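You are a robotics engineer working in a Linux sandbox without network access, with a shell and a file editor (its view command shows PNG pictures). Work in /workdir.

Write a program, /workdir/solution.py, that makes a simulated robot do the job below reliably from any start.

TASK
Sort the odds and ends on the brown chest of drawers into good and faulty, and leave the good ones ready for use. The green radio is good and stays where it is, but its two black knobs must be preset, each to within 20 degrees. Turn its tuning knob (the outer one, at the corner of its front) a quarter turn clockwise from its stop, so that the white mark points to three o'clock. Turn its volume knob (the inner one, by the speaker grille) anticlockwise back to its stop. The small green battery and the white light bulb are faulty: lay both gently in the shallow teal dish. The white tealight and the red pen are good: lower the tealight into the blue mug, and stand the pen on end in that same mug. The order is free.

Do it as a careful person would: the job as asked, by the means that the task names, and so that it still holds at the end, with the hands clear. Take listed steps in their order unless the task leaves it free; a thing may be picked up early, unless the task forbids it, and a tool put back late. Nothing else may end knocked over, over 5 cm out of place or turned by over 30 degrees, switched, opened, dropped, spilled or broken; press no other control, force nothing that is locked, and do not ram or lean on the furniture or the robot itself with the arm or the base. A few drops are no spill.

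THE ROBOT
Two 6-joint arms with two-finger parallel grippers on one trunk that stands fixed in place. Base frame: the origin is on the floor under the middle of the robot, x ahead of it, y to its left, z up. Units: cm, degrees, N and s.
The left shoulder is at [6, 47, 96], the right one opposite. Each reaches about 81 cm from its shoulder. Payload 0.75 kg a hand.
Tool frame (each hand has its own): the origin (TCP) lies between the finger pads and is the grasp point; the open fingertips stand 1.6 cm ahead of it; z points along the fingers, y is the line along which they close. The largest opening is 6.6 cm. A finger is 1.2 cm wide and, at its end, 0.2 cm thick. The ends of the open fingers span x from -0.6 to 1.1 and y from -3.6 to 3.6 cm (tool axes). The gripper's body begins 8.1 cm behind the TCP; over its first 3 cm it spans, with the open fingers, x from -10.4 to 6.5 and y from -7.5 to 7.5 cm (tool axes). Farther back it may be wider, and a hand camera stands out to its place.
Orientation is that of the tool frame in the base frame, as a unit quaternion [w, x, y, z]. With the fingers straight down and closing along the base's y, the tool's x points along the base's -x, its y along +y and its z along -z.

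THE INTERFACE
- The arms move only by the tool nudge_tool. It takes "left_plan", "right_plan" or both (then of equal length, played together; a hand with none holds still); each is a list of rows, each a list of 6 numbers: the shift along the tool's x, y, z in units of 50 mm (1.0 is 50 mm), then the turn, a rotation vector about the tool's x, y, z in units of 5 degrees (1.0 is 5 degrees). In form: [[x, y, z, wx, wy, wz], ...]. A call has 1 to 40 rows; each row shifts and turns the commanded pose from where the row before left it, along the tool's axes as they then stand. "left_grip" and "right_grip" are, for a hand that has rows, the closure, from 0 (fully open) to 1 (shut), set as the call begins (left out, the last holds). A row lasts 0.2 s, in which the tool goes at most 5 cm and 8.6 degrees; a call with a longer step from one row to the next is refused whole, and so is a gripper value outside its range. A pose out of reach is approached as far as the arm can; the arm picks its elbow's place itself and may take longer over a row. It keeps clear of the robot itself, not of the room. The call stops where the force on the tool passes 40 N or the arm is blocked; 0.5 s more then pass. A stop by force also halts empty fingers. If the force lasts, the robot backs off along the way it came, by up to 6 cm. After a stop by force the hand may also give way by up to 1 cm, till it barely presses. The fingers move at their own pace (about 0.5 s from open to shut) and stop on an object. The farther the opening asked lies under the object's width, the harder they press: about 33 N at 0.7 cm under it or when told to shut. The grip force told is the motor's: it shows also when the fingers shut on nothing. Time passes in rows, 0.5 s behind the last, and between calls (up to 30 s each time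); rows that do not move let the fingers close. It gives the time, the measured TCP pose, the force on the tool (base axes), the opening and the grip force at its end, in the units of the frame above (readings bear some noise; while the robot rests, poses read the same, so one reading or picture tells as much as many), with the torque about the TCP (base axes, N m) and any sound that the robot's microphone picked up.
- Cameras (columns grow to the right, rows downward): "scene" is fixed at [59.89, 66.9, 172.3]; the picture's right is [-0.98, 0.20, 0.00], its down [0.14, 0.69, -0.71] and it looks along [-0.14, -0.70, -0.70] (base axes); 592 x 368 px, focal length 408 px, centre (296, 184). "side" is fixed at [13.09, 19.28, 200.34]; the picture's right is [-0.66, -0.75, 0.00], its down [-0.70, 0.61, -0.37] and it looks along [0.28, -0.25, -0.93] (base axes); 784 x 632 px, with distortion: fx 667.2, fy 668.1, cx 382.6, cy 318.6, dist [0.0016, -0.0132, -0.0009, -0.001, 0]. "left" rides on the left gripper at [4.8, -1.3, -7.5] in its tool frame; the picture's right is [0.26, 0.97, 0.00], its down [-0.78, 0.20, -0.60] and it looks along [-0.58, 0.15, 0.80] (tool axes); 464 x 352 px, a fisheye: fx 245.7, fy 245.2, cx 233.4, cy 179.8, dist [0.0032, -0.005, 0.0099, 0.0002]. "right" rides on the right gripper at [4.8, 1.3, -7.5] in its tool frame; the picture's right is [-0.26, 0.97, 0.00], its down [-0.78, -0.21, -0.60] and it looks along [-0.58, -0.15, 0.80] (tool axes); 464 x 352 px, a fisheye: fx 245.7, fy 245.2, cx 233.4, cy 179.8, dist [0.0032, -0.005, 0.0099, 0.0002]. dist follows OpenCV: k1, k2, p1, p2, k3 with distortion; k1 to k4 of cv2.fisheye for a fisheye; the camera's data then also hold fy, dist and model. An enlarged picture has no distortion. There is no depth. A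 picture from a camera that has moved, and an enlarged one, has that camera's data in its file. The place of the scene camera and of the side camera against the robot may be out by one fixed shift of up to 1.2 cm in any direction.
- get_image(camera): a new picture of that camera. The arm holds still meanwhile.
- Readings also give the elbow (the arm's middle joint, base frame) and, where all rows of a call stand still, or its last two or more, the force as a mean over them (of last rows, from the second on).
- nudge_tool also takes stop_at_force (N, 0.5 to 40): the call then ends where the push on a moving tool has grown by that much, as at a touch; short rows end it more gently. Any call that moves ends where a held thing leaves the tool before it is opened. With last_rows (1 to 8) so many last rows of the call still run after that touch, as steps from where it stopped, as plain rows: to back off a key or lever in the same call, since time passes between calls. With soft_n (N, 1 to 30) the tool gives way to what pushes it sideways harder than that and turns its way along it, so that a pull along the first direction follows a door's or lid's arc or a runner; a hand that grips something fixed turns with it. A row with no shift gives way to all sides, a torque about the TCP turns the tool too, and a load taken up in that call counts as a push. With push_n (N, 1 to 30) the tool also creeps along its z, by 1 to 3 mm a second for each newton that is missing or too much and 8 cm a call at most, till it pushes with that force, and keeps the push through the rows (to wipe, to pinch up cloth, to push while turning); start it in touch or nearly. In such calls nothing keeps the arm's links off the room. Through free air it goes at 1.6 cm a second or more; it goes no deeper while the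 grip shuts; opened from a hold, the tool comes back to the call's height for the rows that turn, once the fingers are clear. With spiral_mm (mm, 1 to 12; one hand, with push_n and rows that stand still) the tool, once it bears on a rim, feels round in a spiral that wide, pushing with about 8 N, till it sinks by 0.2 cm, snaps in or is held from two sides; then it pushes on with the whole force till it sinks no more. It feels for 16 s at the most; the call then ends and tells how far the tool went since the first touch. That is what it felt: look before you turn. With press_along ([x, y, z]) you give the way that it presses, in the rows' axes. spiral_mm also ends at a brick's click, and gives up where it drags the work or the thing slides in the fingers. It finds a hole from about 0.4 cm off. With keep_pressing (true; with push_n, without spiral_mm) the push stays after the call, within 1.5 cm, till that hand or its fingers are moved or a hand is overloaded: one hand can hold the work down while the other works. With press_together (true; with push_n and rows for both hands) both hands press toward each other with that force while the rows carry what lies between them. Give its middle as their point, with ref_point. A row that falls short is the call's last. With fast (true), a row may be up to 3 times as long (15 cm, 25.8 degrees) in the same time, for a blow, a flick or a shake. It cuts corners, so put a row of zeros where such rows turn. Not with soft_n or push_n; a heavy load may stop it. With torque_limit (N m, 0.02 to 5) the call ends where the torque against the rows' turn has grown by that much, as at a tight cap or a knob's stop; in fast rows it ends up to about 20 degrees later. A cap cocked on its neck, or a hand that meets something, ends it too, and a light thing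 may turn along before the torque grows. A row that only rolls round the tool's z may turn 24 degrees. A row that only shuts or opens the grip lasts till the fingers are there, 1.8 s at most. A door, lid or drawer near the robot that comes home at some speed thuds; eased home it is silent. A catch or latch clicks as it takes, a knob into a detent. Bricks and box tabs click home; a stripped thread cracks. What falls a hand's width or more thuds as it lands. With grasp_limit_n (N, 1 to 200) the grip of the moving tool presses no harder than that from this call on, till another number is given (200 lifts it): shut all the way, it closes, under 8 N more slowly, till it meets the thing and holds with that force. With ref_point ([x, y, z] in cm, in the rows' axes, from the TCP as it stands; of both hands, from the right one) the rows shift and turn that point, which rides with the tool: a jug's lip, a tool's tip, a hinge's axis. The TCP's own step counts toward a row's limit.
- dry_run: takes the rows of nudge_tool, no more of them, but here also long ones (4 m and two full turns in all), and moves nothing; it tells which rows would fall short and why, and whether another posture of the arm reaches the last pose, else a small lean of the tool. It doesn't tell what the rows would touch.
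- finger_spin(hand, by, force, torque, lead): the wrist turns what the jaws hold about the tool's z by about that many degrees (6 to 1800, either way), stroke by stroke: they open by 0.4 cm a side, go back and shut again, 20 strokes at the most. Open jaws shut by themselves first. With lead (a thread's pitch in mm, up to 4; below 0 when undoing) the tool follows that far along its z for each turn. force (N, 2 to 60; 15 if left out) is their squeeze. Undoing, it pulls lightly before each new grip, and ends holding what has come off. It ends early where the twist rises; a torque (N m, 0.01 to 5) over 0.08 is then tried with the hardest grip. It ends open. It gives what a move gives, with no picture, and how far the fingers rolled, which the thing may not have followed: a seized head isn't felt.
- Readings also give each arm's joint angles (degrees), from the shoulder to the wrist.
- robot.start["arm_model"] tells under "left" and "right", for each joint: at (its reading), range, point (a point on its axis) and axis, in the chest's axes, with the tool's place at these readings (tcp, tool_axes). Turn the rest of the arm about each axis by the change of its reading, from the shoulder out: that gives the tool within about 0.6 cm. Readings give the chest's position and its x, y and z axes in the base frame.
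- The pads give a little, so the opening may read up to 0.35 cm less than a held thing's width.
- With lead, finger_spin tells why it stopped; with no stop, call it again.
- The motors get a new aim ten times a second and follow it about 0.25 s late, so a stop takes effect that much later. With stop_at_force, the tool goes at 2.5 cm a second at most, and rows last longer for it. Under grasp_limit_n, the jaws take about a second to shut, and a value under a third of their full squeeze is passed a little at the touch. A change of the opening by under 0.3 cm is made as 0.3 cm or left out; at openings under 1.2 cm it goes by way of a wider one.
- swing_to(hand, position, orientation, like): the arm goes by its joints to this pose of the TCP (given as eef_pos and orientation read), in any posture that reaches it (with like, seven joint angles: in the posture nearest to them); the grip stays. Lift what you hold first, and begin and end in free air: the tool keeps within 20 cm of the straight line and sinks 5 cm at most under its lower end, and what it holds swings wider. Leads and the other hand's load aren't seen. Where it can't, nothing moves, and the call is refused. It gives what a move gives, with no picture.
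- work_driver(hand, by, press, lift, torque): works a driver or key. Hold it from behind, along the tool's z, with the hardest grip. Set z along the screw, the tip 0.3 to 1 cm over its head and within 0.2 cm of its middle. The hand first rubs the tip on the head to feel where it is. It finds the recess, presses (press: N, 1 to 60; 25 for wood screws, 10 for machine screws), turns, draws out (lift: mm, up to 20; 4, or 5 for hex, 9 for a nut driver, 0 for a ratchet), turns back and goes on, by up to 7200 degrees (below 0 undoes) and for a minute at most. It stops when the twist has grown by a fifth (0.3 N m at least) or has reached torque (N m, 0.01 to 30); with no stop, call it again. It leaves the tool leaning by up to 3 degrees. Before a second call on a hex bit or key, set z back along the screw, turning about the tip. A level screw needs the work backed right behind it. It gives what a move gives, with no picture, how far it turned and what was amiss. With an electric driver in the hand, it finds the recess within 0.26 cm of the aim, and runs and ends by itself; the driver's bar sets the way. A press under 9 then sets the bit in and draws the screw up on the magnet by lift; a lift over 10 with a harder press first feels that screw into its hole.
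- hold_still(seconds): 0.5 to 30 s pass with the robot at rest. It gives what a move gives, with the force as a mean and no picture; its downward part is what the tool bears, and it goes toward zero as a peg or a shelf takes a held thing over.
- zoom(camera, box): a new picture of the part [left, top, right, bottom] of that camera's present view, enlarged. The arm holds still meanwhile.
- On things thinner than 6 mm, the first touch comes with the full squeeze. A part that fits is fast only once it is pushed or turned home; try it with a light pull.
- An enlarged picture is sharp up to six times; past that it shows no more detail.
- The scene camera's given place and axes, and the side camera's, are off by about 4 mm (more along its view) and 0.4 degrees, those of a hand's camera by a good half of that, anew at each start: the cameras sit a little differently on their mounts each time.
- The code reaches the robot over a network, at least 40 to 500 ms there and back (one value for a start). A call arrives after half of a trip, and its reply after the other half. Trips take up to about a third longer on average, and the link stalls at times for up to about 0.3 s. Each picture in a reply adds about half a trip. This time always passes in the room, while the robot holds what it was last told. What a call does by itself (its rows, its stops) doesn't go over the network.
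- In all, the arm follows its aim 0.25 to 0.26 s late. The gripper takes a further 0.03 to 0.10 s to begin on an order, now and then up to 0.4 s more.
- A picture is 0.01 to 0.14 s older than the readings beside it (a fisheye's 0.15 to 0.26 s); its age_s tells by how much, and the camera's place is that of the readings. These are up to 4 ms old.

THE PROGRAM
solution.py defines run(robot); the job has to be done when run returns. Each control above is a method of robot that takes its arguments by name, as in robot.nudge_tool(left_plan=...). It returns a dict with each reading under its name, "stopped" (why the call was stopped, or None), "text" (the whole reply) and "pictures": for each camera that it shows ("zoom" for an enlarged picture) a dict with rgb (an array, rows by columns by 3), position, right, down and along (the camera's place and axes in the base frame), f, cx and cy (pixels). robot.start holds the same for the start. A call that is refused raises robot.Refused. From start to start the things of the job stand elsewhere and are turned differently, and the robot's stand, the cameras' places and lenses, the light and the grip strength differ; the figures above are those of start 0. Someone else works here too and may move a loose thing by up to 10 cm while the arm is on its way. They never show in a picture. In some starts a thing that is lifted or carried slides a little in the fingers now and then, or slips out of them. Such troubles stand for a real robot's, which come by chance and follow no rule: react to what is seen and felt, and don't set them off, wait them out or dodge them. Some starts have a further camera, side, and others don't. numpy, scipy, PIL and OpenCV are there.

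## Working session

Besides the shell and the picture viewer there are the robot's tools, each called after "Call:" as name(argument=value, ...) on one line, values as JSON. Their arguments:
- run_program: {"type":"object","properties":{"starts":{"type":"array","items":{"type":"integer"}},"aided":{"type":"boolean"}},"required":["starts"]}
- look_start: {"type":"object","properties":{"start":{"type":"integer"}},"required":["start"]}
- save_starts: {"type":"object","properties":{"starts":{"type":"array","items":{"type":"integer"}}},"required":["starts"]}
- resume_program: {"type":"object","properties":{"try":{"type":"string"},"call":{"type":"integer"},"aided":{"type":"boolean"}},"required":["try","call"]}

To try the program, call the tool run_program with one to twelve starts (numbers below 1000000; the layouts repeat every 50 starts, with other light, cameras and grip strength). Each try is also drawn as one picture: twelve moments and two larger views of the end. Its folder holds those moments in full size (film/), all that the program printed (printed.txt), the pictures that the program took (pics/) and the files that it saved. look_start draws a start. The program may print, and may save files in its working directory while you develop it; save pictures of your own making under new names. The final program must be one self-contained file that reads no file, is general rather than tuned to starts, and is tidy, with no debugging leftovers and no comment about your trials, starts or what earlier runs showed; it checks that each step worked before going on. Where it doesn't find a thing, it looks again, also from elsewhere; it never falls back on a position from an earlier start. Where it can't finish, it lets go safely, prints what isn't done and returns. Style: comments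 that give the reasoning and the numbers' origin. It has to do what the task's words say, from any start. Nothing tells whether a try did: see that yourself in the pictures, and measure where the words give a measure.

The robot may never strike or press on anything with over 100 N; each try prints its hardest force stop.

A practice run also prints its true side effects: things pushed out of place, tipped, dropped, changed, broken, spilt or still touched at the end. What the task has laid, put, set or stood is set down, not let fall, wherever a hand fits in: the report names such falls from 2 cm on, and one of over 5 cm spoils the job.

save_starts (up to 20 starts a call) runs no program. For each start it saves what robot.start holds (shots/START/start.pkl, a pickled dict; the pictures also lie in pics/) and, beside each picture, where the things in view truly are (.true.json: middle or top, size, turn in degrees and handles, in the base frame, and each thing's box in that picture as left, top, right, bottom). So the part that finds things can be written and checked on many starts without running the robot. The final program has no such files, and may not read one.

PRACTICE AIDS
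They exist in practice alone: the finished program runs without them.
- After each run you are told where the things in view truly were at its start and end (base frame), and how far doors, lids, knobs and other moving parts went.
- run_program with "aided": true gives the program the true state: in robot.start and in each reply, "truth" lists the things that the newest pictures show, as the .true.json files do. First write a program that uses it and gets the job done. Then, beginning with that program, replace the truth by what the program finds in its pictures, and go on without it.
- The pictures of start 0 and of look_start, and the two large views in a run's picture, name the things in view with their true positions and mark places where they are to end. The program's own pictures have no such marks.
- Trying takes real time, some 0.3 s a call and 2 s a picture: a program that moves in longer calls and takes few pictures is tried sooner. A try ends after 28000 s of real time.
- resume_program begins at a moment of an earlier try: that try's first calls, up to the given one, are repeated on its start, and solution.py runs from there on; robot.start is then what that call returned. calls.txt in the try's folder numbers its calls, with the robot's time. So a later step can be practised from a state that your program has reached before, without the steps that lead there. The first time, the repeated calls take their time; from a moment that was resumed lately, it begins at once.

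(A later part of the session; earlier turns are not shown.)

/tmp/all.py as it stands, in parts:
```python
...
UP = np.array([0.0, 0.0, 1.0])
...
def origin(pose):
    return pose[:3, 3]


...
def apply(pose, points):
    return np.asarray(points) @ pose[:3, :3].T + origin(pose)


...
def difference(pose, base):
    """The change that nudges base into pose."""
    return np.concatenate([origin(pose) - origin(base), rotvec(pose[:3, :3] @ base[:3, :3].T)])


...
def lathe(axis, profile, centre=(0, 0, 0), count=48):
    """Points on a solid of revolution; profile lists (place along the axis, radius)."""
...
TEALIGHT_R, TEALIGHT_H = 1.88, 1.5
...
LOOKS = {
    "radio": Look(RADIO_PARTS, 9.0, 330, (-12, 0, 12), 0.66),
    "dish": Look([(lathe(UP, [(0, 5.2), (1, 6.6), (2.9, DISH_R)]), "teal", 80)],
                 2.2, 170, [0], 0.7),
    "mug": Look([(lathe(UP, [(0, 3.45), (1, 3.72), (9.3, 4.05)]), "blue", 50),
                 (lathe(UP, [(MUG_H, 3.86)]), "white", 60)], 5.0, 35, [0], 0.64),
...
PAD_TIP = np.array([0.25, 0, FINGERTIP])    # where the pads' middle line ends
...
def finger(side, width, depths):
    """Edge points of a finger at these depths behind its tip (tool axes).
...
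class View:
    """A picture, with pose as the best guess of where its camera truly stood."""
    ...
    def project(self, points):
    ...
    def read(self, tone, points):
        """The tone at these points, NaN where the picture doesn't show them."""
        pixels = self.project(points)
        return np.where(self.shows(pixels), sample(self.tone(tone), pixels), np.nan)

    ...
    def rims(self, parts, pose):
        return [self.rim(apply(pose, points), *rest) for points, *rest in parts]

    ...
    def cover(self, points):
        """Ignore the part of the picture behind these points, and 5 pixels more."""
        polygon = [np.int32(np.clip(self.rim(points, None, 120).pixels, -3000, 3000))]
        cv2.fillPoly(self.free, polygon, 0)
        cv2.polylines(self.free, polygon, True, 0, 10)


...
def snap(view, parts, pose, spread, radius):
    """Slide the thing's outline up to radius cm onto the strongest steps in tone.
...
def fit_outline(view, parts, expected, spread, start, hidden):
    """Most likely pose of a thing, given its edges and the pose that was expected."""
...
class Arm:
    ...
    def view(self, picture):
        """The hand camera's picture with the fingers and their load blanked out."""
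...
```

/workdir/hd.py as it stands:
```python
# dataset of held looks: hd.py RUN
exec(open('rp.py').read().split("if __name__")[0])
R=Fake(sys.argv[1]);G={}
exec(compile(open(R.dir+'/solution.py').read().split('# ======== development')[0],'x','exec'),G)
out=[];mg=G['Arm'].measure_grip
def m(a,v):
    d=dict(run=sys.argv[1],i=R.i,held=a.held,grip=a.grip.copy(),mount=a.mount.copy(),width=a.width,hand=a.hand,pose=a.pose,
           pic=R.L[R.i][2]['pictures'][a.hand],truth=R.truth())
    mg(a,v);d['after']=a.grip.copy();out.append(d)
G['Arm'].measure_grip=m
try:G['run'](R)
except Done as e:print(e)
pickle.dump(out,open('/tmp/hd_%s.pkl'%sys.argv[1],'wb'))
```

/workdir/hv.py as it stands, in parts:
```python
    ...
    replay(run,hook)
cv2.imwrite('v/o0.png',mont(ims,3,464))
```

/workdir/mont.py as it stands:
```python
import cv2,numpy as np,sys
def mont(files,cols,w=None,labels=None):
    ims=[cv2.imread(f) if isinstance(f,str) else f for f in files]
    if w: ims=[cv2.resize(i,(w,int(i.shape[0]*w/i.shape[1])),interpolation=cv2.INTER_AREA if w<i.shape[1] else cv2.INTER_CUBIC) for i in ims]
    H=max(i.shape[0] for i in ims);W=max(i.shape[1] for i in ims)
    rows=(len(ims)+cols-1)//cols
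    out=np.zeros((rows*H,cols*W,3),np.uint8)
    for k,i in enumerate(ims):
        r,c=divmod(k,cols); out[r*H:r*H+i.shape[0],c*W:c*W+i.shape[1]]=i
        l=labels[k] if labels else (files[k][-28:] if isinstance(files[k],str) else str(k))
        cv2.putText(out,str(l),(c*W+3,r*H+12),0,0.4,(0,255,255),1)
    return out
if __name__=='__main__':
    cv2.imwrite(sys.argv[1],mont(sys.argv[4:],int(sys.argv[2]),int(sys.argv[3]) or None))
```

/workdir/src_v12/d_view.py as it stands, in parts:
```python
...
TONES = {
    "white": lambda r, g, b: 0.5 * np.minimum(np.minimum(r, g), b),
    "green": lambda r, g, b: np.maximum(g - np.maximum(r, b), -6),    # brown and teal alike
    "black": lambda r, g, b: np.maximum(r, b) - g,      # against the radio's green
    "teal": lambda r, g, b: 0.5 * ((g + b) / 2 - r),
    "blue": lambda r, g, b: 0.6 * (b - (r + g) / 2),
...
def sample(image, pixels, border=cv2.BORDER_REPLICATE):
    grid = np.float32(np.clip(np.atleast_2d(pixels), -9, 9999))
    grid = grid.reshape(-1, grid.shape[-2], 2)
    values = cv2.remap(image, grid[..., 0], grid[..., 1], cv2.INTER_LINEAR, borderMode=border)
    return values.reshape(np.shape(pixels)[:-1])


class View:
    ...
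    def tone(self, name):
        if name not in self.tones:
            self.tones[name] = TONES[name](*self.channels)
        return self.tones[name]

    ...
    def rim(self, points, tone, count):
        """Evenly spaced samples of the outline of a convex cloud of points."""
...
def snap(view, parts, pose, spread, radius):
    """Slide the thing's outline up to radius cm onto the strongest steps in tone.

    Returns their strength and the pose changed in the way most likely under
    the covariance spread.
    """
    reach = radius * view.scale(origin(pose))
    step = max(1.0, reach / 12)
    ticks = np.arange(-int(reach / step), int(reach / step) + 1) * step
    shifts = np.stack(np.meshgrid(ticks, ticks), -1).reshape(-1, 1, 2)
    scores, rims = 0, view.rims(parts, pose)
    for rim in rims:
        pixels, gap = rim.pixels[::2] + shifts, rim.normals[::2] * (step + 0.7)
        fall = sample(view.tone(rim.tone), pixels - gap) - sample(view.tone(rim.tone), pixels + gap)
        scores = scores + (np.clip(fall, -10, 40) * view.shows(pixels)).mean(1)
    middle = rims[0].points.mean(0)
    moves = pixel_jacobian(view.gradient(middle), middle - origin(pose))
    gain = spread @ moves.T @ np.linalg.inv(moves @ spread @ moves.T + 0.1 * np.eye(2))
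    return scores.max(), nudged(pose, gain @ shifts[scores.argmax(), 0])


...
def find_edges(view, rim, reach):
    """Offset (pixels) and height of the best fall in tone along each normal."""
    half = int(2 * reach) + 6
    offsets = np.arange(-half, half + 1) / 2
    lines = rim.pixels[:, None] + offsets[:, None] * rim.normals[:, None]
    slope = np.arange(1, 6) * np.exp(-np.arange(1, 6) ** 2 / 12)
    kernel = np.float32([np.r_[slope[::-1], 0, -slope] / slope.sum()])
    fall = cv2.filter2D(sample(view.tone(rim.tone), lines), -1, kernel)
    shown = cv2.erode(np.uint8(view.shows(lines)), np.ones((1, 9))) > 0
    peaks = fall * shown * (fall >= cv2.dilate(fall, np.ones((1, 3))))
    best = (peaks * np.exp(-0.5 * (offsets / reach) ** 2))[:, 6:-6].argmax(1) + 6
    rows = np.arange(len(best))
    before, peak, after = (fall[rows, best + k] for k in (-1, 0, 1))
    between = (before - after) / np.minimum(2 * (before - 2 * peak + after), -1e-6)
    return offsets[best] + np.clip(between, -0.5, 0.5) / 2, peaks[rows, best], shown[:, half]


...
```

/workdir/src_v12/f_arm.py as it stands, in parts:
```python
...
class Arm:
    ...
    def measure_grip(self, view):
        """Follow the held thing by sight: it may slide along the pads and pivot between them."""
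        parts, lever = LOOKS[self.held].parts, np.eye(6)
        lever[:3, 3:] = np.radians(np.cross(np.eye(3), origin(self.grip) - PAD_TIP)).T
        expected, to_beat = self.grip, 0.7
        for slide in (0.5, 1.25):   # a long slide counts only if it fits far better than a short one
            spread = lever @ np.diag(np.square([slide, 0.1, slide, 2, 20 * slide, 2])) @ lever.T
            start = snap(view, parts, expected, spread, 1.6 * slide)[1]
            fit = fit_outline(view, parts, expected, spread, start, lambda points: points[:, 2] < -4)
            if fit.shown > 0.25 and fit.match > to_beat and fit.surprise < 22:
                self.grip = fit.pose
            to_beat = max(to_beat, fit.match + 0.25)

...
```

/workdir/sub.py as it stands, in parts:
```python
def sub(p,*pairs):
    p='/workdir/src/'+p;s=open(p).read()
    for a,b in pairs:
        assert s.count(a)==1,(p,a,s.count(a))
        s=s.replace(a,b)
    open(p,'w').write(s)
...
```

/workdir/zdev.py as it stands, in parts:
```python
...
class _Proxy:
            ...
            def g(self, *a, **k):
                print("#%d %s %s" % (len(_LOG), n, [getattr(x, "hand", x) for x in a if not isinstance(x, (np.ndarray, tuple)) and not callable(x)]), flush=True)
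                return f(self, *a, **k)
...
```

```bash
cd /workdir; (ls runs | grep -E '^(019|022)_' | OMP_NUM_THREADS=1 xargs -P1 -n1 timeout 250 python3 hd.py > /tmp/hd.log 2>&1 &) ; cat > hm.py <<'E'
exec(open('dev.py').read())
np.set_printoptions(suppress=True,linewidth=200)
def load(pat='*'):
    D=[]
    for f in sorted(glob.glob('/tmp/hd_%s.pkl'%pat)):D+=pickle.load(open(f,'rb'))
    return D
def mk(d):
    p=dict(d['pic'],rgb=cv2.imread(d['pic']['file'])[...,::-1].copy());v=View(p);v.pose=d['mount']
    for side in (1,-1):v.cover(finger(side,d['width'],(0,4,9)))
    return v,p
def fits(v,parts,expected,slides):
    lever=np.eye(6);lever[:3,3:]=np.radians(np.cross(np.eye(3),origin(expected)-PAD_TIP)).T;o=[]
    for slide in slides:
        spread = lever @ np.diag(np.square([slide, 0.1, slide, 2, 20 * slide, 2])) @ lever.T
        start = snap(v, parts, expected, spread, 1.6 * slide)[1]
        o.append(fit_outline(v, parts, expected, spread, start, lambda points: points[:, 2] < -4))
    return o
if __name__=='__main__':
  for d in load('025*'):
    if d['held']!='tealight':continue
    v,p=mk(d);ch=difference(d['after'],d['grip'])
    print(d['run'][9:],d['i'],'%.2f'%d['width'],ch[[0,2,4]].round(1),' | '.join('%.2f %.2f c%.0f s%.0f %s'%(f.shown,f.match,f.contrast,f.surprise,difference(f.pose,d['grip'])[[0,2,4]].round(1)) for f in fits(v,LOOKS['tealight'].parts,d['grip'],(0.12,0.5))))
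E
python3 hm.py
```

```text
461 77 3.67 [0.2 0.2 2.6] 0.65 0.81 c29 s1 [ 0.1  0.1 -1.3] | 0.70 0.89 c23 s0 [0.2 0.2 2.6]
461 79 3.67 [-0.   0.  -0.5] 0.70 0.82 c19 s0 [ 0.   0.  -0.4] | 0.70 0.82 c19 s0 [-0.   0.  -0.5]
461 82 3.67 [-0.   0.   0.6] 0.70 0.86 c18 s0 [-0.  -0.   0.5] | 0.70 0.86 c18 s0 [-0.   0.   0.6]
461 86 3.67 [-0.   0.  -0.4] 0.70 0.82 c12 s0 [ 0.   0.  -0.3] | 0.70 0.82 c12 s0 [-0.   0.  -0.4]
462 84 3.69 [0. 0. 0.] 0.70 0.64 c28 s0 [ 0.  0. -1.] | 0.70 0.64 c30 s0 [-0.   0.1 -2.3]
462 86 3.69 [-0.   0.1 -2.1] 0.68 0.74 c19 s0 [ 0.  0. -1.] | 0.68 0.78 c20 s0 [-0.   0.1 -2.1]
462 89 3.69 [0. 0. 0.] 0.65 0.38 c24 s0 [0.1 0.  0.1] | 0.65 0.69 c14 s0 [0.1 0.1 2.3]
462 91 3.69 [0. 0. 0.] 0.65 0.54 c17 s0 [ 0.   0.  -0.9] | 0.65 0.54 c17 s0 [ 0.   0.  -1.6]
70 83 3.69 [-0.1 -0.4 -1.2] 0.65 0.73 c35 s1 [-0.1 -0.   1.1] | 0.62 1.00 c38 s1 [-0.1 -0.4 -1.2]
70 85 3.69 [ 0.  -0.   0.8] 0.62 1.00 c30 s0 [ 0.  -0.   0.1] | 0.62 1.00 c29 s0 [ 0.  -0.   0.8]
70 90 3.69 [0. 0. 0.] 0.65 0.62 c35 s1 [ 0.1  0.  -0.7] | 0.60 0.54 c25 s2 [-0.  -0.6 -6. ]
70 92 3.69 [ 0.  -0.  -4.1] 0.65 0.65 c23 s0 [ 0.  -0.  -0.8] | 0.65 0.88 c25 s0 [ 0.  -0.  -4.1]
71 80 3.67 [0.1 0.1 1.8] 0.65 1.00 c32 s1 [0.1 0.1 1.2] | 0.65 1.00 c32 s0 [0.1 0.1 1.8]
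71 82 3.67 [-0.1 -0.1 -4.6] 0.62 0.56 c13 s0 [ 0.   0.  -0.2] | 0.62 0.84 c17 s0 [-0.1 -0.1 -4.6]
71 85 3.67 [ 0.  -0.  -0.1] 0.62 0.76 c18 s0 [ 0.  -0.  -0.1] | 0.62 0.76 c18 s0 [ 0.  -0.  -0.1]
71 89 3.67 [-0.  -0.1 -1.3] 0.62 0.76 c18 s0 [-0.  -0.  -0.8] | 0.62 0.76 c18 s0 [-0.  -0.1 -1.3]
72 90 3.69 [-0.1 -0.1 -0.1] 0.65 0.85 c32 s1 [-0.1 -0.1  0.2] | 0.65 0.85 c31 s0 [-0.1 -0.1 -0.1]
72 92 3.69 [0. 0. 0.] 0.68 0.74 c13 s1 [ 0.1  0.1 -0.8] | 0.62 0.60 c31 s1 [ 0.  -0.3 -7.1]
72 95 3.69 [0. 0. 0.] 0.68 0.70 c11 s1 [ 0.1  0.1 -0.8] | 0.70 0.64 c25 s0 [ 0.1  0.1 -2.6]
72 98 3.69 [ 0.  -0.1 -5.6] 0.65 0.69 c15 s0 [ 0.  -0.  -0.3] | 0.68 0.89 c18 s1 [ 0.  -0.1 -5.6]
73 82 3.69 [ 0.1  0.  -1.4] 0.65 1.00 c36 s0 [ 0.1  0.  -1.1] | 0.65 1.00 c36 s0 [ 0.1  0.  -1.4]
73 84 3.69 [ 0.1 -0.1  0.5] 0.68 0.85 c20 s0 [ 0.  -0.  -0.1] | 0.68 0.81 c20 s0 [ 0.1 -0.1  0.5]
73 89 3.69 [ 0.  -0.   0.2] 0.68 0.81 c22 s0 [-0. -0.  0.] | 0.68 0.81 c22 s0 [ 0.  -0.   0.2]
73 91 3.69 [-0.1 -0.2 -3.9] 0.65 0.58 c17 s0 [-0.   0.   0.2] | 0.62 0.76 c23 s0 [-0.1 -0.2 -3.9]
74 82 3.71 [-0.1 -0.2 -0.9] 0.62 1.00 c35 s1 [-0.1 -0.1 -0.3] | 0.62 1.00 c35 s0 [-0.1 -0.2 -0.9]
74 84 3.71 [ 0. -0. -0.] 0.62 0.88 c17 s0 [-0.  -0.  -0.1] | 0.62 0.88 c17 s0 [ 0. -0. -0.]
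74 87 3.71 [ 0.2 -0.2 -8.5] 0.65 0.73 c14 s0 [ 0.  -0.  -0.5] | 0.65 0.73 c25 s1 [ 0.2 -0.2 -8.5]
74 89 3.71 [-0.   0.2  1.1] 0.65 0.54 c28 s0 [ 0.  0. -0.] | 0.65 0.85 c22 s0 [-0.   0.2  1.1]
75 88 3.68 [ 0.  -0.1 -1. ] 0.62 0.96 c39 s0 [ 0.  -0.  -0.9] | 0.62 0.96 c40 s0 [ 0.  -0.1 -1. ]
75 90 3.68 [0. 0. 0.] 0.60 0.62 c20 s0 [ 0.  -0.  -0.5] | 0.62 0.60 c26 s2 [ 0.4 -0.1 -9.9]
75 93 3.68 [  0.3  -0.1 -10.2] 0.60 0.50 c21 s0 [ 0.   0.  -0.4] | 0.62 0.72 c25 s2 [  0.3  -0.1 -10.2]
75 96 3.68 [-0.   0.  -1.2] 0.62 0.72 c23 s0 [-0.  -0.  -0.2] | 0.62 0.76 c22 s0 [-0.   0.  -1.2]
75 97 3.68 [-0.   0.  -0.7] 0.62 0.76 c23 s0 [-0.  0. -0.] | 0.62 0.80 c22 s0 [-0.   0.  -0.7]
75 99 3.68 [-0.2 -0.  11.8] 0.60 0.38 c13 s1 [-0.1 -0.1 -0.3] | 0.62 1.00 c44 s2 [-0.2 -0.  11.8]
75 101 3.68 [0.2 0.3 0.8] 0.62 0.48 c46 s2 [ 0.1  0.1 -2. ] | 0.62 1.00 c36 s1 [0.2 0.3 0.8]
75 119 3.68 [ 0.1 -0.1 -1.1] 0.68 1.00 c37 s0 [ 0.  -0.  -1.2] | 0.68 1.00 c37 s0 [ 0.1 -0.1 -1.1]
75 121 3.68 [0. 0. 0.] 0.68 0.74 c16 s0 [ 0.  -0.  -0.3] | 0.70 0.61 c27 s2 [ 0.3 -0.  -9.7]
75 124 3.68 [0. 0. 0.] 0.65 0.73 c17 s0 [ 0.  -0.  -0.3] | 0.70 0.64 c27 s2 [  0.3  -0.  -10. ]
75 126 3.68 [  0.2  -0.3 -13.4] 0.68 0.78 c20 s0 [-0.  -0.  -0.6] | 0.65 0.73 c26 s3 [  0.2  -0.3 -13.4]
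75 129 3.68 [0. 0. 0.] 0.65 0.62 c27 s0 [ 0.  -0.  -0.3] | 0.65 0.62 c27 s0 [-0.1  0.  -2.7]
75 131 3.68 [-0.1  0.3 14.1] 0.70 0.39 c22 s0 [ 0.   0.  -0.2] | 0.68 1.00 c27 s3 [-0.1  0.3 14.1]
75 133 3.68 [-0.   0.  -0.2] 0.68 0.81 c25 s0 [ 0.  0. -0.] | 0.68 0.81 c24 s0 [-0.   0.  -0.2]
75 136 3.68 [-0.   0.  -0.1] 0.68 0.81 c25 s0 [ 0.  0. -0.] | 0.68 0.81 c25 s0 [-0.   0.  -0.1]
75 138 3.68 [ 0.  -0.  -0.1] 0.68 0.85 c18 s0 [-0.  -0.  -0.1] | 0.68 0.85 c18 s0 [ 0.  -0.  -0.1]
76 83 3.67 [-0.3 -0.3 -4. ] 0.62 0.72 c35 s2 [-0.1 -0.1  1. ] | 0.62 0.96 c19 s1 [-0.3 -0.3 -4. ]
76 85 3.67 [ 0.2 -0.3 -9.1] 0.60 0.92 c13 s0 [ 0.  -0.  -0.4] | 0.60 0.75 c17 s2 [ 0.2 -0.3 -9.1]
76 88 3.67 [-0.3  0.4 -5.9] 0.62 0.44 c18 s0 [ 0.   0.  -0.1] | 0.55 0.41 c29 s2 [ 0.  -0.7 -5.8]
76 90 3.67 [0. 0. 0.] 0.62 0.68 c14 s0 [ 0.  -0.  -0.1] | 0.62 0.68 c14 s0 [ 0.  -0.  -0.5]
77 87 3.68 [-0.1 -0.  -1.2] 0.65 1.00 c37 s0 [-0.1 -0.  -0.8] | 0.65 1.00 c37 s0 [-0.1 -0.  -1.2]
77 89 3.68 [0.3 0.2 1.8] 0.68 0.48 c30 s2 [ 0.1  0.1 -1.7] | 0.68 0.85 c32 s0 [0.3 0.2 1.8]
77 92 3.68 [-0.   0.1  0.5] 0.68 1.00 c33 s0 [0.  0.  0.6] | 0.68 1.00 c32 s0 [-0.   0.1  0.5]
77 94 3.68 [-0.   0.  -0.5] 0.68 1.00 c35 s0 [-0.   0.  -0.2] | 0.68 1.00 c35 s0 [-0.   0.  -0.5]
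78 77 3.67 [ 0.1  0.  -2.4] 0.65 0.96 c32 s2 [ 0.1  0.1 -2.1] | 0.65 0.96 c32 s0 [ 0.1  0.  -2.4]
78 79 3.67 [0.3 0.2 0.7] 0.68 0.44 c25 s5 [ 0.2  0.1 -1.5] | 0.68 0.93 c27 s1 [0.3 0.2 0.7]
78 83 3.67 [-0.   0.   0.5] 0.68 1.00 c26 s0 [-0.  -0.   0.5] | 0.68 1.00 c26 s0 [-0.   0.   0.5]
78 85 3.67 [-0.   0.  -0.3] 0.68 1.00 c27 s0 [ 0.   0.  -0.1] | 0.68 1.00 c27 s0 [-0.   0.  -0.3]
79 87 3.68 [-0.  -0.1 -3.3] 0.60 1.00 c37 s1 [-0.  -0.1 -2.2] | 0.60 1.00 c38 s0 [-0.  -0.1 -3.3]
79 89 3.68 [0.1 0.2 2.1] 0.62 0.80 c20 s1 [0.1 0.1 1. ] | 0.62 0.96 c20 s0 [0.1 0.2 2.1]
79 92 3.68 [0. 0. 0.] 0.62 0.56 c16 s0 [ 0.  -0.  -1.2] | 0.62 0.56 c15 s0 [-0.  -0.1 -3.3]
79 94 3.68 [0. 0. 0.] 0.62 0.40 c15 s0 [ 0.   0.  -0.9] | 0.62 0.60 c17 s0 [-0.  -0.1 -3.8]
```

```bash
cd /workdir; cat > hm2.py <<'E'
exec(open('hm.py').read().split("if __name__")[0])
ims=[]
want=[tuple(a.split(':')) for a in sys.argv[1:]]
for d in load('0*'):
    if (d['run'][9:],str(d['i'])) not in want:continue
    v,p=mk(d);c=v.project(apply(d['grip'],UP*1.2));x,y=np.int32(c)-(80,75);k=3
    im=cv2.resize(p['rgb'][...,::-1][max(y,0):y+170,x:x+160],None,fx=k,fy=k,interpolation=cv2.INTER_CUBIC);im=np.ascontiguousarray(im)
    for pose,col in((d['grip'],(0,255,0)),(d['after'],(0,0,255))):
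        for r in v.rims(LOOKS['tealight'].parts,pose):
            for u in r.pixels:cv2.circle(im,tuple(np.int32((u-(x,max(y,0))+.5)*k)),1,col,-1)
    cv2.putText(im,d['run'][9:]+':'+str(d['i']),(5,20),0,.6,(0,255,255),2);ims.append(cv2.resize(im,(480,510)))
cv2.imwrite('v/o0.png',mont(ims,4,400))
E
python3 hm2.py 75:88 75:93 75:99 76:83 76:85 76:88 70:83 70:90 77:89 462:89 72:92 79:94
```

```text
(no output)
```

View /workdir/v/o0.png

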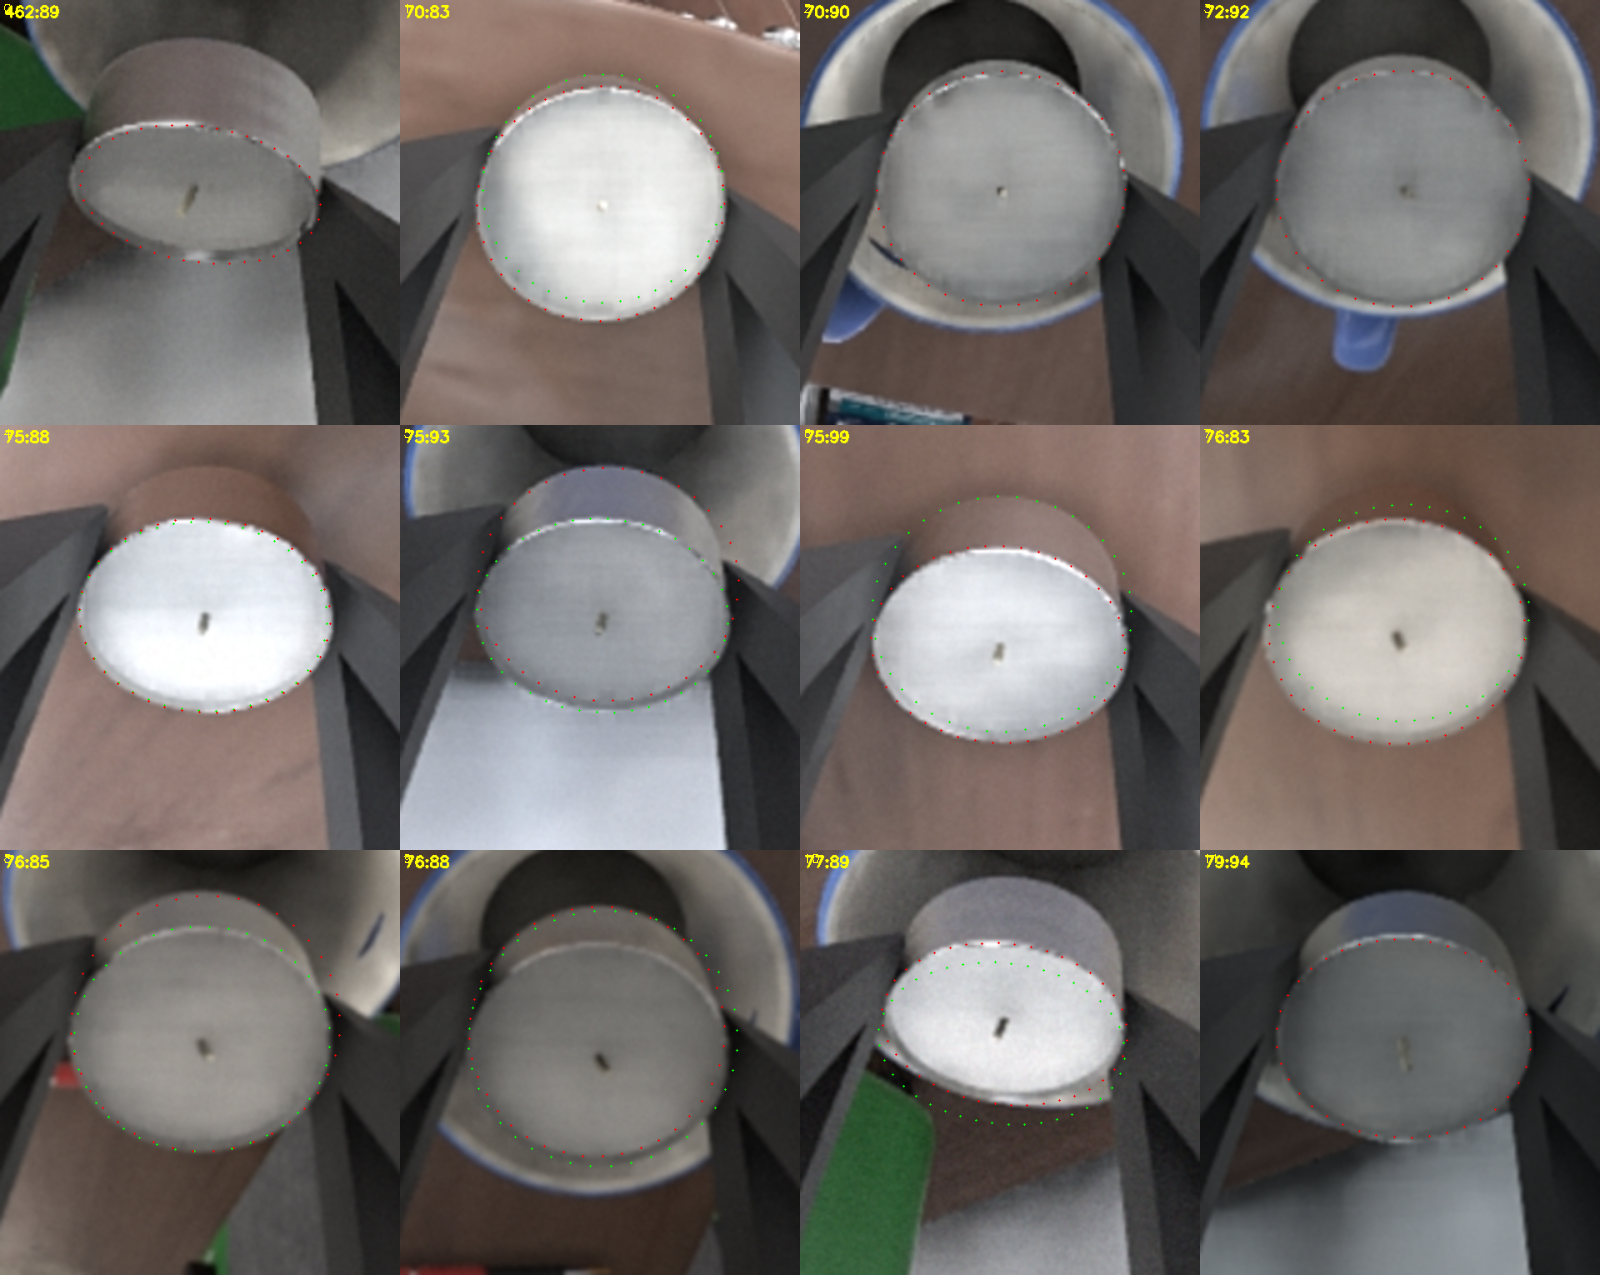

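```bash
cd /workdir; cat > hm3.py <<'E'
s=open('hm.py').read().split("if __name__")[0];exec(s)
src=open('src/d_view.py').read()
src=src.replace('    fall = cv2.filter2D(sample(view.tone(rim.tone), lines), -1, kernel)\n','    fall = cv2.filter2D(sample(view.tone(rim.tone), lines), -1, kernel)\n    if rim.tone=="grey":fall=np.abs(fall)\n')
src=src.replace('        scores = scores + (np.clip(fall','        if rim.tone=="grey":fall=np.abs(fall)\n        scores = scores + (np.clip(fall')
exec(src)
TONES['grey']=lambda r,g,b:45*np.log(np.minimum(np.minimum(r,g),b)+8)
top=lathe(UP,[(TEALIGHT_H,TEALIGHT_R)]);cyl=lathe(UP,[(0,TEALIGHT_R),(TEALIGHT_H,TEALIGHT_R)])
V={'old':LOOKS['tealight'].parts,'two':[(top,'white',40),(cyl,'white',40)],'abs':[(top,'grey',40),(cyl,'grey',40)],'mix':[(top,'white',40),(cyl,'grey',40)]}
def measure(v,parts,g):
    to_beat=0.7;best=g;m=0
    for f in fits(v,parts,g,(0.5,1.25)):
        if f.shown>0.25 and f.match>to_beat and f.surprise<22:best=f.pose;m=f.match
        to_beat=max(to_beat,f.match+0.25)
    return best,m
last=None
for d in load(sys.argv[1]):
    if d['held']!='tealight':last=None;continue
    v,p=mk(d)
    if last!=d['run'] or d['i']-li>12:g={k:d['grip'] for k in V};g0=d['grip'];print()
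    last=d['run'];li=d['i'];o=[]
    for k in V:
        g[k],m=measure(v,V[k],g[k]);c=apply(g[k],UP*.75)-apply(g0,UP*.75)
        o.append('%5.2f %5.2f %4.0f m%.2f'%(c[0],c[2],difference(g[k],g0)[4],m))
    print(d['run'][9:],d['i'],' | '.join(o))
E
python3 hm3.py '025*'
```

```text
461 77  0.19  0.21    3 m0.89 |  0.00  0.00    0 m0.00 |  0.00  0.00    0 m0.00 |  0.00  0.00    0 m0.00
461 79  0.19  0.23    2 m0.82 |  0.24  0.13    2 m0.77 |  0.25 -0.14   -1 m0.87 |  0.25 -0.13   -1 m0.87
461 82  0.18  0.24    3 m0.86 |  0.24  0.13    3 m0.79 |  0.28 -0.20    0 m0.76 |  0.27  0.07    3 m0.80
461 86  0.18  0.25    2 m0.82 |  0.22  0.19    2 m0.82 |  0.28 -0.21   -0 m0.78 |  0.26 -0.15   -0 m0.84

462 84  0.00  0.00    0 m0.00 |  0.00  0.00    0 m0.00 |  0.00  0.00    0 m0.00 |  0.00  0.00    0 m0.00
462 86  0.01  0.09   -2 m0.78 |  0.15 -0.12   -2 m0.77 |  0.15 -0.12   -3 m0.72 |  0.17 -0.15   -2 m0.77
462 89  0.01  0.09   -2 m0.00 |  0.19  0.09    1 m0.76 |  0.20  0.06    1 m0.75 |  0.21  0.06    1 m0.78
462 91  0.01  0.09   -2 m0.00 |  0.22 -0.22   -2 m0.76 |  0.26 -0.34    0 m0.72 |  0.24 -0.25   -1 m0.76

70 83 -0.10 -0.36   -1 m1.00 | -0.19 -0.26   -5 m1.00 | -0.19 -0.27   -6 m0.98 | -0.19 -0.26   -6 m0.98
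70 85 -0.08 -0.38   -0 m1.00 | -0.22 -0.22   -7 m1.00 | -0.20 -0.26   -7 m1.00 | -0.21 -0.24   -7 m1.00
70 90 -0.08 -0.38   -0 m0.00 | -0.22 -0.22   -7 m0.00 |  0.03 -1.04  -16 m0.74 | -0.21 -0.24   -7 m0.00
70 92 -0.03 -0.40   -5 m0.88 | -0.12 -0.30  -11 m0.88 |  0.03 -1.04  -16 m0.00 | -0.11 -0.32  -11 m0.79

71 80  0.06  0.11    2 m1.00 |  0.05  0.13    2 m0.70 |  0.05  0.12    1 m0.74 |  0.05  0.13    2 m0.80
71 82 -0.01 -0.04   -3 m0.84 |  0.08 -0.17   -2 m0.76 |  0.10 -0.21   -2 m0.76 |  0.10 -0.20   -2 m0.78
71 85  0.00 -0.05   -3 m0.76 |  0.12 -0.24   -2 m0.78 |  0.14 -0.28   -2 m0.78 |  0.14 -0.27   -1 m0.80
71 89 -0.01 -0.14   -4 m0.76 |  0.15 -0.39   -2 m0.80 |  0.18 -0.44   -2 m0.80 |  0.17 -0.43   -2 m0.82

72 90 -0.07 -0.09   -0 m0.85 | -0.20  0.06   -6 m0.79 | -0.19  0.03   -6 m0.74 | -0.20  0.05   -6 m0.75
72 92 -0.07 -0.09   -0 m0.00 | -0.03 -0.33  -15 m0.73 | -0.02 -0.37  -15 m0.76 |  0.05 -0.42   -9 m0.76
72 95 -0.07 -0.09   -0 m0.00 |  0.05 -0.71  -18 m0.73 |  0.08 -0.76  -18 m0.79 |  0.05 -0.42   -9 m0.00
72 98  0.04 -0.19   -6 m0.89 | -0.11 -0.11  -21 m0.96 | -0.09 -0.16  -20 m0.94 | -0.05 -0.12  -12 m0.94

73 82  0.07  0.00   -1 m1.00 |  0.08 -0.01   -1 m0.72 |  0.11 -0.06   -1 m0.80 |  0.10 -0.05   -1 m0.78
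73 84  0.13 -0.08   -1 m0.81 |  0.15 -0.11   -0 m0.87 |  0.17 -0.16   -1 m0.87 |  0.17 -0.15   -0 m0.87
73 89  0.13 -0.09   -1 m0.81 |  0.15 -0.12   -0 m0.87 |  0.17 -0.17   -0 m0.87 |  0.17 -0.16   -0 m0.87
73 91  0.08 -0.29   -5 m0.76 |  0.22 -0.53   -2 m0.76 |  0.24 -0.59   -2 m0.80 |  0.23 -0.57   -2 m0.82

74 82 -0.09 -0.17   -1 m1.00 | -0.09 -0.17   -1 m0.76 | -0.08 -0.19   -1 m0.76 | -0.09 -0.18   -1 m0.76
74 84 -0.08 -0.19   -1 m0.88 | -0.09 -0.17   -1 m0.00 | -0.07 -0.22   -0 m0.74 | -0.06 -0.22   -0 m0.72
74 87  0.20 -0.42   -9 m0.73 |  0.09 -0.29  -11 m0.71 | -0.07 -0.22   -0 m0.00 | -0.06 -0.22   -0 m0.00
74 89  0.17 -0.18   -8 m0.85 |  0.01  0.05  -14 m0.81 |  0.03  0.01  -12 m0.83 |  0.02  0.02  -12 m0.85

75 88  0.05 -0.08   -1 m0.96 |  0.08 -0.12   -1 m0.77 |  0.10 -0.15   -1 m0.79 |  0.09 -0.14   -0 m0.79
75 90  0.05 -0.08   -1 m0.00 |  0.08 -0.12   -1 m0.00 |  0.17 -0.23   -0 m0.78 |  0.17 -0.24   -0 m0.71
75 93  0.53 -0.15  -11 m0.72 |  0.07  0.15    2 m0.76 |  0.17 -0.19    0 m0.94 |  0.17 -0.20    0 m0.71
75 96  0.50 -0.14  -12 m0.76 |  0.06  0.18    2 m0.75 |  0.16 -0.19    0 m0.92 |  0.17 -0.20    0 m0.00
75 97  0.48 -0.11  -13 m0.80 |  0.06  0.19    2 m0.78 |  0.16 -0.19    0 m0.92 |  0.17 -0.20    0 m0.00
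75 99  0.10 -0.15   -1 m1.00 |  0.12 -0.17   -1 m0.92 |  0.16 -0.24   -0 m0.92 |  0.16 -0.24   -0 m0.92
75 101  0.29  0.15   -0 m1.00 |  0.24  0.24   -1 m0.92 |  0.26  0.21   -1 m0.94 |  0.26  0.21   -1 m0.94

75 119  0.09 -0.06   -1 m1.00 |  0.08 -0.05   -1 m0.72 |  0.11 -0.09   -1 m0.80 |  0.11 -0.09   -1 m0.80
75 121  0.09 -0.06   -1 m0.00 |  0.13  0.01    0 m0.77 |  0.11 -0.09   -1 m0.00 |  0.11 -0.09   -1 m0.00
75 124  0.09 -0.06   -1 m0.00 |  0.13  0.01    0 m0.00 |  0.11 -0.09   -1 m0.00 |  0.11 -0.09   -1 m0.00
75 126  0.46 -0.34  -15 m0.73 |  0.17 -0.21   -1 m0.80 |  0.19 -0.23   -1 m0.76 |  0.19 -0.24   -1 m0.83
75 129  0.46 -0.34  -15 m0.00 |  0.17 -0.21   -1 m0.00 |  0.19 -0.23   -1 m0.00 |  0.19 -0.24   -1 m0.00
75 131  0.19 -0.06   -0 m1.00 |  0.18 -0.01   -0 m0.72 |  0.17 -0.01   -1 m0.72 |  0.18 -0.02   -0 m0.72
75 133  0.19 -0.02   -1 m0.81 |  0.14  0.07   -2 m0.89 |  0.15  0.04   -2 m0.80 |  0.15  0.05   -2 m0.84
75 136  0.19 -0.02   -1 m0.81 |  0.14  0.07   -2 m0.89 |  0.15  0.05   -2 m0.80 |  0.15  0.05   -2 m0.82
75 138  0.20 -0.03   -1 m0.85 |  0.14  0.07   -2 m0.89 |  0.24 -0.57   -6 m0.77 |  0.15  0.05   -2 m0.85

76 83 -0.22 -0.29   -4 m0.96 | -0.23 -0.27   -4 m0.76 | -0.20 -0.32   -4 m0.80 | -0.21 -0.31   -4 m0.80
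76 85  0.14 -0.59  -13 m0.75 |  0.01 -0.48  -10 m0.77 |  0.07 -0.54  -13 m0.79 |  0.03 -0.51  -10 m0.77
76 88 -0.06 -0.13  -19 m0.84 | -0.05 -0.14  -18 m0.84 |  0.07 -0.54  -13 m0.00 |  0.03 -0.51  -10 m0.00
76 90 -0.06 -0.13  -19 m0.00 | -0.05 -0.14  -18 m0.00 |  0.07 -0.54  -13 m0.00 |  0.03 -0.51  -10 m0.00

77 87 -0.05 -0.05   -1 m1.00 | -0.04 -0.08   -1 m0.78 |  0.01 -0.14   -1 m0.88 |  0.00 -0.14   -1 m0.88
77 89  0.20  0.12    1 m0.85 |  0.19  0.14    0 m0.87 |  0.21  0.12    0 m0.91 |  0.21  0.10    1 m0.87
77 92  0.19  0.20    1 m1.00 |  0.17  0.24    1 m1.00 |  0.18  0.20    0 m0.98 |  0.19  0.19    1 m0.98
77 94  0.17  0.23    1 m1.00 |  0.17  0.24    1 m1.00 |  0.19  0.19    0 m1.00 |  0.19  0.20    1 m1.00

78 77  0.17  0.03   -2 m0.96 |  0.00  0.00    0 m0.00 |  0.00  0.00    0 m0.00 |  0.30  0.09    2 m0.72
78 79  0.49  0.24   -2 m0.93 |  0.53  0.17   -1 m0.89 |  0.54  0.14   -1 m0.89 |  0.54  0.14   -1 m0.89
78 83  0.46  0.28   -1 m1.00 |  0.54  0.12   -0 m0.89 |  0.55  0.10   -1 m0.86 |  0.55  0.10   -0 m0.91
78 85  0.45  0.30   -1 m1.00 |  0.54  0.14   -1 m1.00 |  0.55  0.11   -1 m1.00 |  0.55  0.11   -1 m1.00

79 87  0.04 -0.14   -3 m1.00 |  0.12 -0.26   -2 m0.86 |  0.14 -0.31   -2 m0.90 |  0.14 -0.30   -2 m0.90
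79 89  0.07  0.07   -1 m0.96 |  0.10  0.02   -1 m0.76 |  0.12 -0.01   -1 m0.84 |  0.12 -0.00   -0 m0.84
79 92  0.07  0.07   -1 m0.00 |  0.10  0.02   -1 m0.00 |  0.08  0.04   -5 m0.82 |  0.08  0.03   -5 m0.72
79 94  0.07  0.07   -1 m0.00 |  0.10  0.02   -1 m0.00 |  0.09 -0.01   -5 m0.80 |  0.09 -0.02   -5 m0.73
```

```bash
cd /workdir; cat /tmp/hd.log | tail -5; cat > hm3.py <<'E'
s=open('hm.py').read().split("if __name__")[0];exec(s.replace('20 * slide','PV * slide'))
V={'old':(20,0.7),'b':(4,0.7),'c':(4,0.8),'d':(2,0.75)}
def measure(v,par,g):
    global PV
    PV,to_beat=par;best=g;m=0
    for f in fits(v,LOOKS['tealight'].parts,g,(0.5,1.25)):
        if f.shown>0.25 and f.match>to_beat and f.surprise<22:best=f.pose;m=f.match
        to_beat=max(to_beat,f.match+0.25)
    return best,m
last=None
for d in load(sys.argv[1]):
    if d['held']!='tealight':last=None;continue
    v,p=mk(d)
    if last!=d['run'] or d['i']-li>12:g={k:d['grip'] for k in V};g0=d['grip'];print()
    last=d['run'];li=d['i'];o=[]
    for k in V:
        g[k],m=measure(v,V[k],g[k]);c=apply(g[k],UP*.75)-apply(g0,UP*.75)
        o.append('%4.1f %4.1f %3.0f %s'%(c[0],c[2],difference(g[k],g0)[4],'%3.0f'%(100*m) if m else '  -'))
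    print(d['run'][9:],d['i'],'|'.join(o))
E
python3 hm3.py '025*'
```

```text
All done.
All done.

461 77  0.2  0.2   3  89| 0.1  0.4   1  86| 0.1  0.4   1  86|-0.0  0.6   1  86
461 79  0.2  0.2   2  82| 0.1  0.4   1  82| 0.1  0.4   1  82| 0.0  0.6   1  82
461 82  0.2  0.2   3  86| 0.1  0.5   1  82| 0.1  0.5   1  82|-0.0  0.6   1  82
461 86  0.2  0.3   2  82| 0.1  0.4   1  82| 0.1  0.4   1  82|-0.0  0.6   1  86

462 84  0.0  0.0   0   -| 0.0  0.0   0   -| 0.0  0.0   0   -| 0.0  0.0   0   -
462 86  0.0  0.1  -2  78| 0.1 -0.1  -1  71| 0.0  0.0   0   -| 0.0  0.0   0   -
462 89  0.0  0.1  -2   -| 0.1 -0.1  -1   -| 0.0  0.0   0   -| 0.0  0.0   0   -
462 91  0.0  0.1  -2   -| 0.1  0.2  -0  73| 0.0  0.0   0   -| 0.0  0.0   0   -

70 83 -0.1 -0.4  -1 100|-0.1 -0.4  -0 100|-0.1 -0.4  -0 100|-0.1 -0.4  -0 100
70 85 -0.1 -0.4  -0 100|-0.1 -0.4  -0 100|-0.1 -0.4  -0 100|-0.1 -0.4  -0 100
70 90 -0.1 -0.4  -0   -|-0.1 -0.4  -0   -|-0.1 -0.4  -0   -|-0.1 -0.4  -0   -
70 92 -0.0 -0.4  -5  88| 0.0 -0.5  -0  85| 0.0 -0.5  -0  85| 0.0 -0.5  -0  85

71 80  0.1  0.1   2 100|-0.0  0.2   1  96|-0.0  0.2   1  96|-0.0  0.3   0  96
71 82 -0.0 -0.0  -3  84| 0.1 -0.2  -1  84| 0.1 -0.2  -1  84| 0.1 -0.2  -0  84
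71 85  0.0 -0.1  -3  76| 0.1 -0.3  -1  76| 0.1 -0.2  -1   -| 0.2 -0.3  -0  76
71 89 -0.0 -0.1  -4  76| 0.2 -0.5  -1  76| 0.1 -0.2  -1   -| 0.3 -0.6  -0  76

72 90 -0.1 -0.1  -0  85|-0.1 -0.1  -0  85|-0.1 -0.1  -0  85|-0.1 -0.1  -0  85
72 92 -0.1 -0.1  -0   -|-0.1 -0.1  -0   -|-0.1 -0.1  -0   -|-0.1 -0.1  -0   -
72 95 -0.1 -0.1  -0   -|-0.1 -0.1  -0   -|-0.1 -0.1  -0   -|-0.1 -0.1  -0   -
72 98  0.0 -0.2  -6  89|-0.1 -0.1  -0   -|-0.1 -0.1  -0   -|-0.1 -0.1  -0   -

73 82  0.1  0.0  -1 100| 0.1 -0.1  -0 100| 0.1 -0.1  -0 100| 0.1 -0.1  -0 100
73 84  0.1 -0.1  -1  81| 0.2 -0.1  -0  81| 0.2 -0.1  -0  81| 0.2 -0.1  -0  81
73 89  0.1 -0.1  -1  81| 0.2 -0.1  -0  81| 0.2 -0.1  -0  81| 0.2 -0.1  -0  81
73 91  0.1 -0.3  -5  76| 0.2 -0.5  -1  71| 0.2 -0.1  -0   -| 0.2 -0.1  -0   -

74 82 -0.1 -0.2  -1 100|-0.1 -0.2  -0 100|-0.1 -0.2  -0 100|-0.1 -0.2  -0 100
74 84 -0.1 -0.2  -1  88|-0.1 -0.2  -0  88|-0.1 -0.2  -0  88|-0.1 -0.2  -0  88
74 87  0.2 -0.4  -9  73|-0.1 -0.2  -0   -|-0.1 -0.2  -0   -|-0.1 -0.2  -0   -
74 89  0.2 -0.2  -8  85|-0.1 -0.2  -0   -|-0.1 -0.2  -0   -|-0.1 -0.2  -0   -

75 88  0.1 -0.1  -1  96| 0.1 -0.1  -0 100| 0.1 -0.1  -0 100| 0.1 -0.2  -0 100
75 90  0.1 -0.1  -1   -| 0.1 -0.1  -0   -| 0.1 -0.1  -0   -| 0.1 -0.2  -0   -
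75 93  0.5 -0.1 -11  72| 0.0  0.2   1  73| 0.1 -0.1  -0   -| 0.1 -0.2  -0   -
75 96  0.5 -0.1 -12  76| 0.0  0.3   1  77| 0.1 -0.1  -0   -| 0.1 -0.2  -0   -
75 97  0.5 -0.1 -13  80| 0.0  0.3   1  73| 0.1 -0.1  -0   -| 0.1 -0.2  -0   -
75 99  0.1 -0.1  -1 100| 0.1 -0.2  -0  96| 0.1 -0.2  -0 100| 0.1 -0.2  -0 100
75 101  0.3  0.2  -0 100| 0.3  0.1  -0 100| 0.3  0.1  -0 100| 0.3  0.1  -0 100

75 119  0.1 -0.1  -1 100| 0.1 -0.1  -0 100| 0.1 -0.1  -0 100| 0.1 -0.1  -0 100
75 121  0.1 -0.1  -1   -| 0.1 -0.1  -0   -| 0.1 -0.1  -0   -| 0.1 -0.1  -0   -
75 124  0.1 -0.1  -1   -| 0.1 -0.1  -1  74| 0.1 -0.1  -0   -| 0.1 -0.1  -0   -
75 126  0.5 -0.3 -15  73| 0.1 -0.2  -1  77| 0.1 -0.1  -0   -| 0.1 -0.1  -0   -
75 129  0.5 -0.3 -15   -| 0.1 -0.2  -1   -| 0.1 -0.1  -0   -| 0.1 -0.1  -0   -
75 131  0.2 -0.1  -0 100| 0.2  0.0  -1 100| 0.2 -0.0  -0 100| 0.2 -0.0  -0 100
75 133  0.2 -0.0  -1  81| 0.2  0.0  -1  81| 0.2 -0.0  -0  81| 0.2 -0.1  -0  81
75 136  0.2 -0.0  -1  81| 0.2  0.0  -1  81| 0.2 -0.0  -0  81| 0.2 -0.1  -0  81
75 138  0.2 -0.0  -1  85| 0.2 -0.0  -1  85| 0.2 -0.1  -1  81| 0.2 -0.1  -0  78

76 83 -0.2 -0.3  -4  96|-0.1 -0.4  -1 100|-0.1 -0.4  -1 100|-0.1 -0.5  -0 100
76 85  0.1 -0.6 -13  75|-0.0 -0.5  -1  92|-0.0 -0.5  -1  92|-0.0 -0.6  -0  92
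76 88 -0.1 -0.1 -19  84|-0.0 -0.5  -1   -|-0.0 -0.5  -1   -|-0.0 -0.6  -0   -
76 90 -0.1 -0.1 -19   -|-0.0 -0.5  -1   -|-0.0 -0.5  -1   -|-0.0 -0.6  -0   -

77 87 -0.1 -0.1  -1 100|-0.0 -0.1  -0 100|-0.0 -0.1  -0 100| 0.0 -0.2  -0 100
77 89  0.2  0.1   1  85| 0.2  0.1   0  85| 0.2  0.1   0  85| 0.2  0.1  -0  85
77 92  0.2  0.2   1 100| 0.1  0.3   0 100| 0.1  0.3   0 100| 0.1  0.3   0 100
77 94  0.2  0.2   1 100| 0.1  0.3   0 100| 0.1  0.3   0 100| 0.1  0.3   0 100

78 77  0.2  0.0  -2  96| 0.2  0.3   1  93| 0.2  0.3   1  93| 0.2  0.4   0  93
78 79  0.5  0.2  -2  93| 0.5  0.1  -0  93| 0.5  0.1  -0  93| 0.6  0.1  -0  93
78 83  0.5  0.3  -1 100| 0.5  0.2  -1 100| 0.5  0.2  -1 100| 0.5  0.1  -0 100
78 85  0.5  0.3  -1 100| 0.5  0.2  -1 100| 0.5  0.2  -1 100| 0.5  0.1  -0 100

79 87  0.0 -0.1  -3 100| 0.2 -0.3  -1 100| 0.2 -0.3  -1 100| 0.2 -0.3  -0 100
79 89  0.1  0.1  -1  96| 0.1 -0.0  -1  96| 0.1 -0.0  -1  96| 0.1 -0.0  -0  96
79 92  0.1  0.1  -1   -| 0.1 -0.0  -1   -| 0.1 -0.0  -1   -| 0.1 -0.0  -0   -
79 94  0.1  0.1  -1   -| 0.1 -0.0  -1   -| 0.1 -0.0  -1   -| 0.1 -0.0  -0   -
```

```bash
cd /workdir; python3 - <<'E'
from sub import *
sub('f_arm.py',('''        expected, to_beat = self.grip, 0.7
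''','''        # The tealight's straight wall hardly pivots, and in shadow that wall can pass for its top.
        pivot, to_beat = (5, 0.8) if self.held == "tealight" else (20, 0.7)
        expected = self.grip
'''),('20 * slide','pivot * slide'))
E
./mk.sh; awk 'length>110' src/*.py; pkill -f hd.py; pkill xargs
```

```text
1840 solution.py
```

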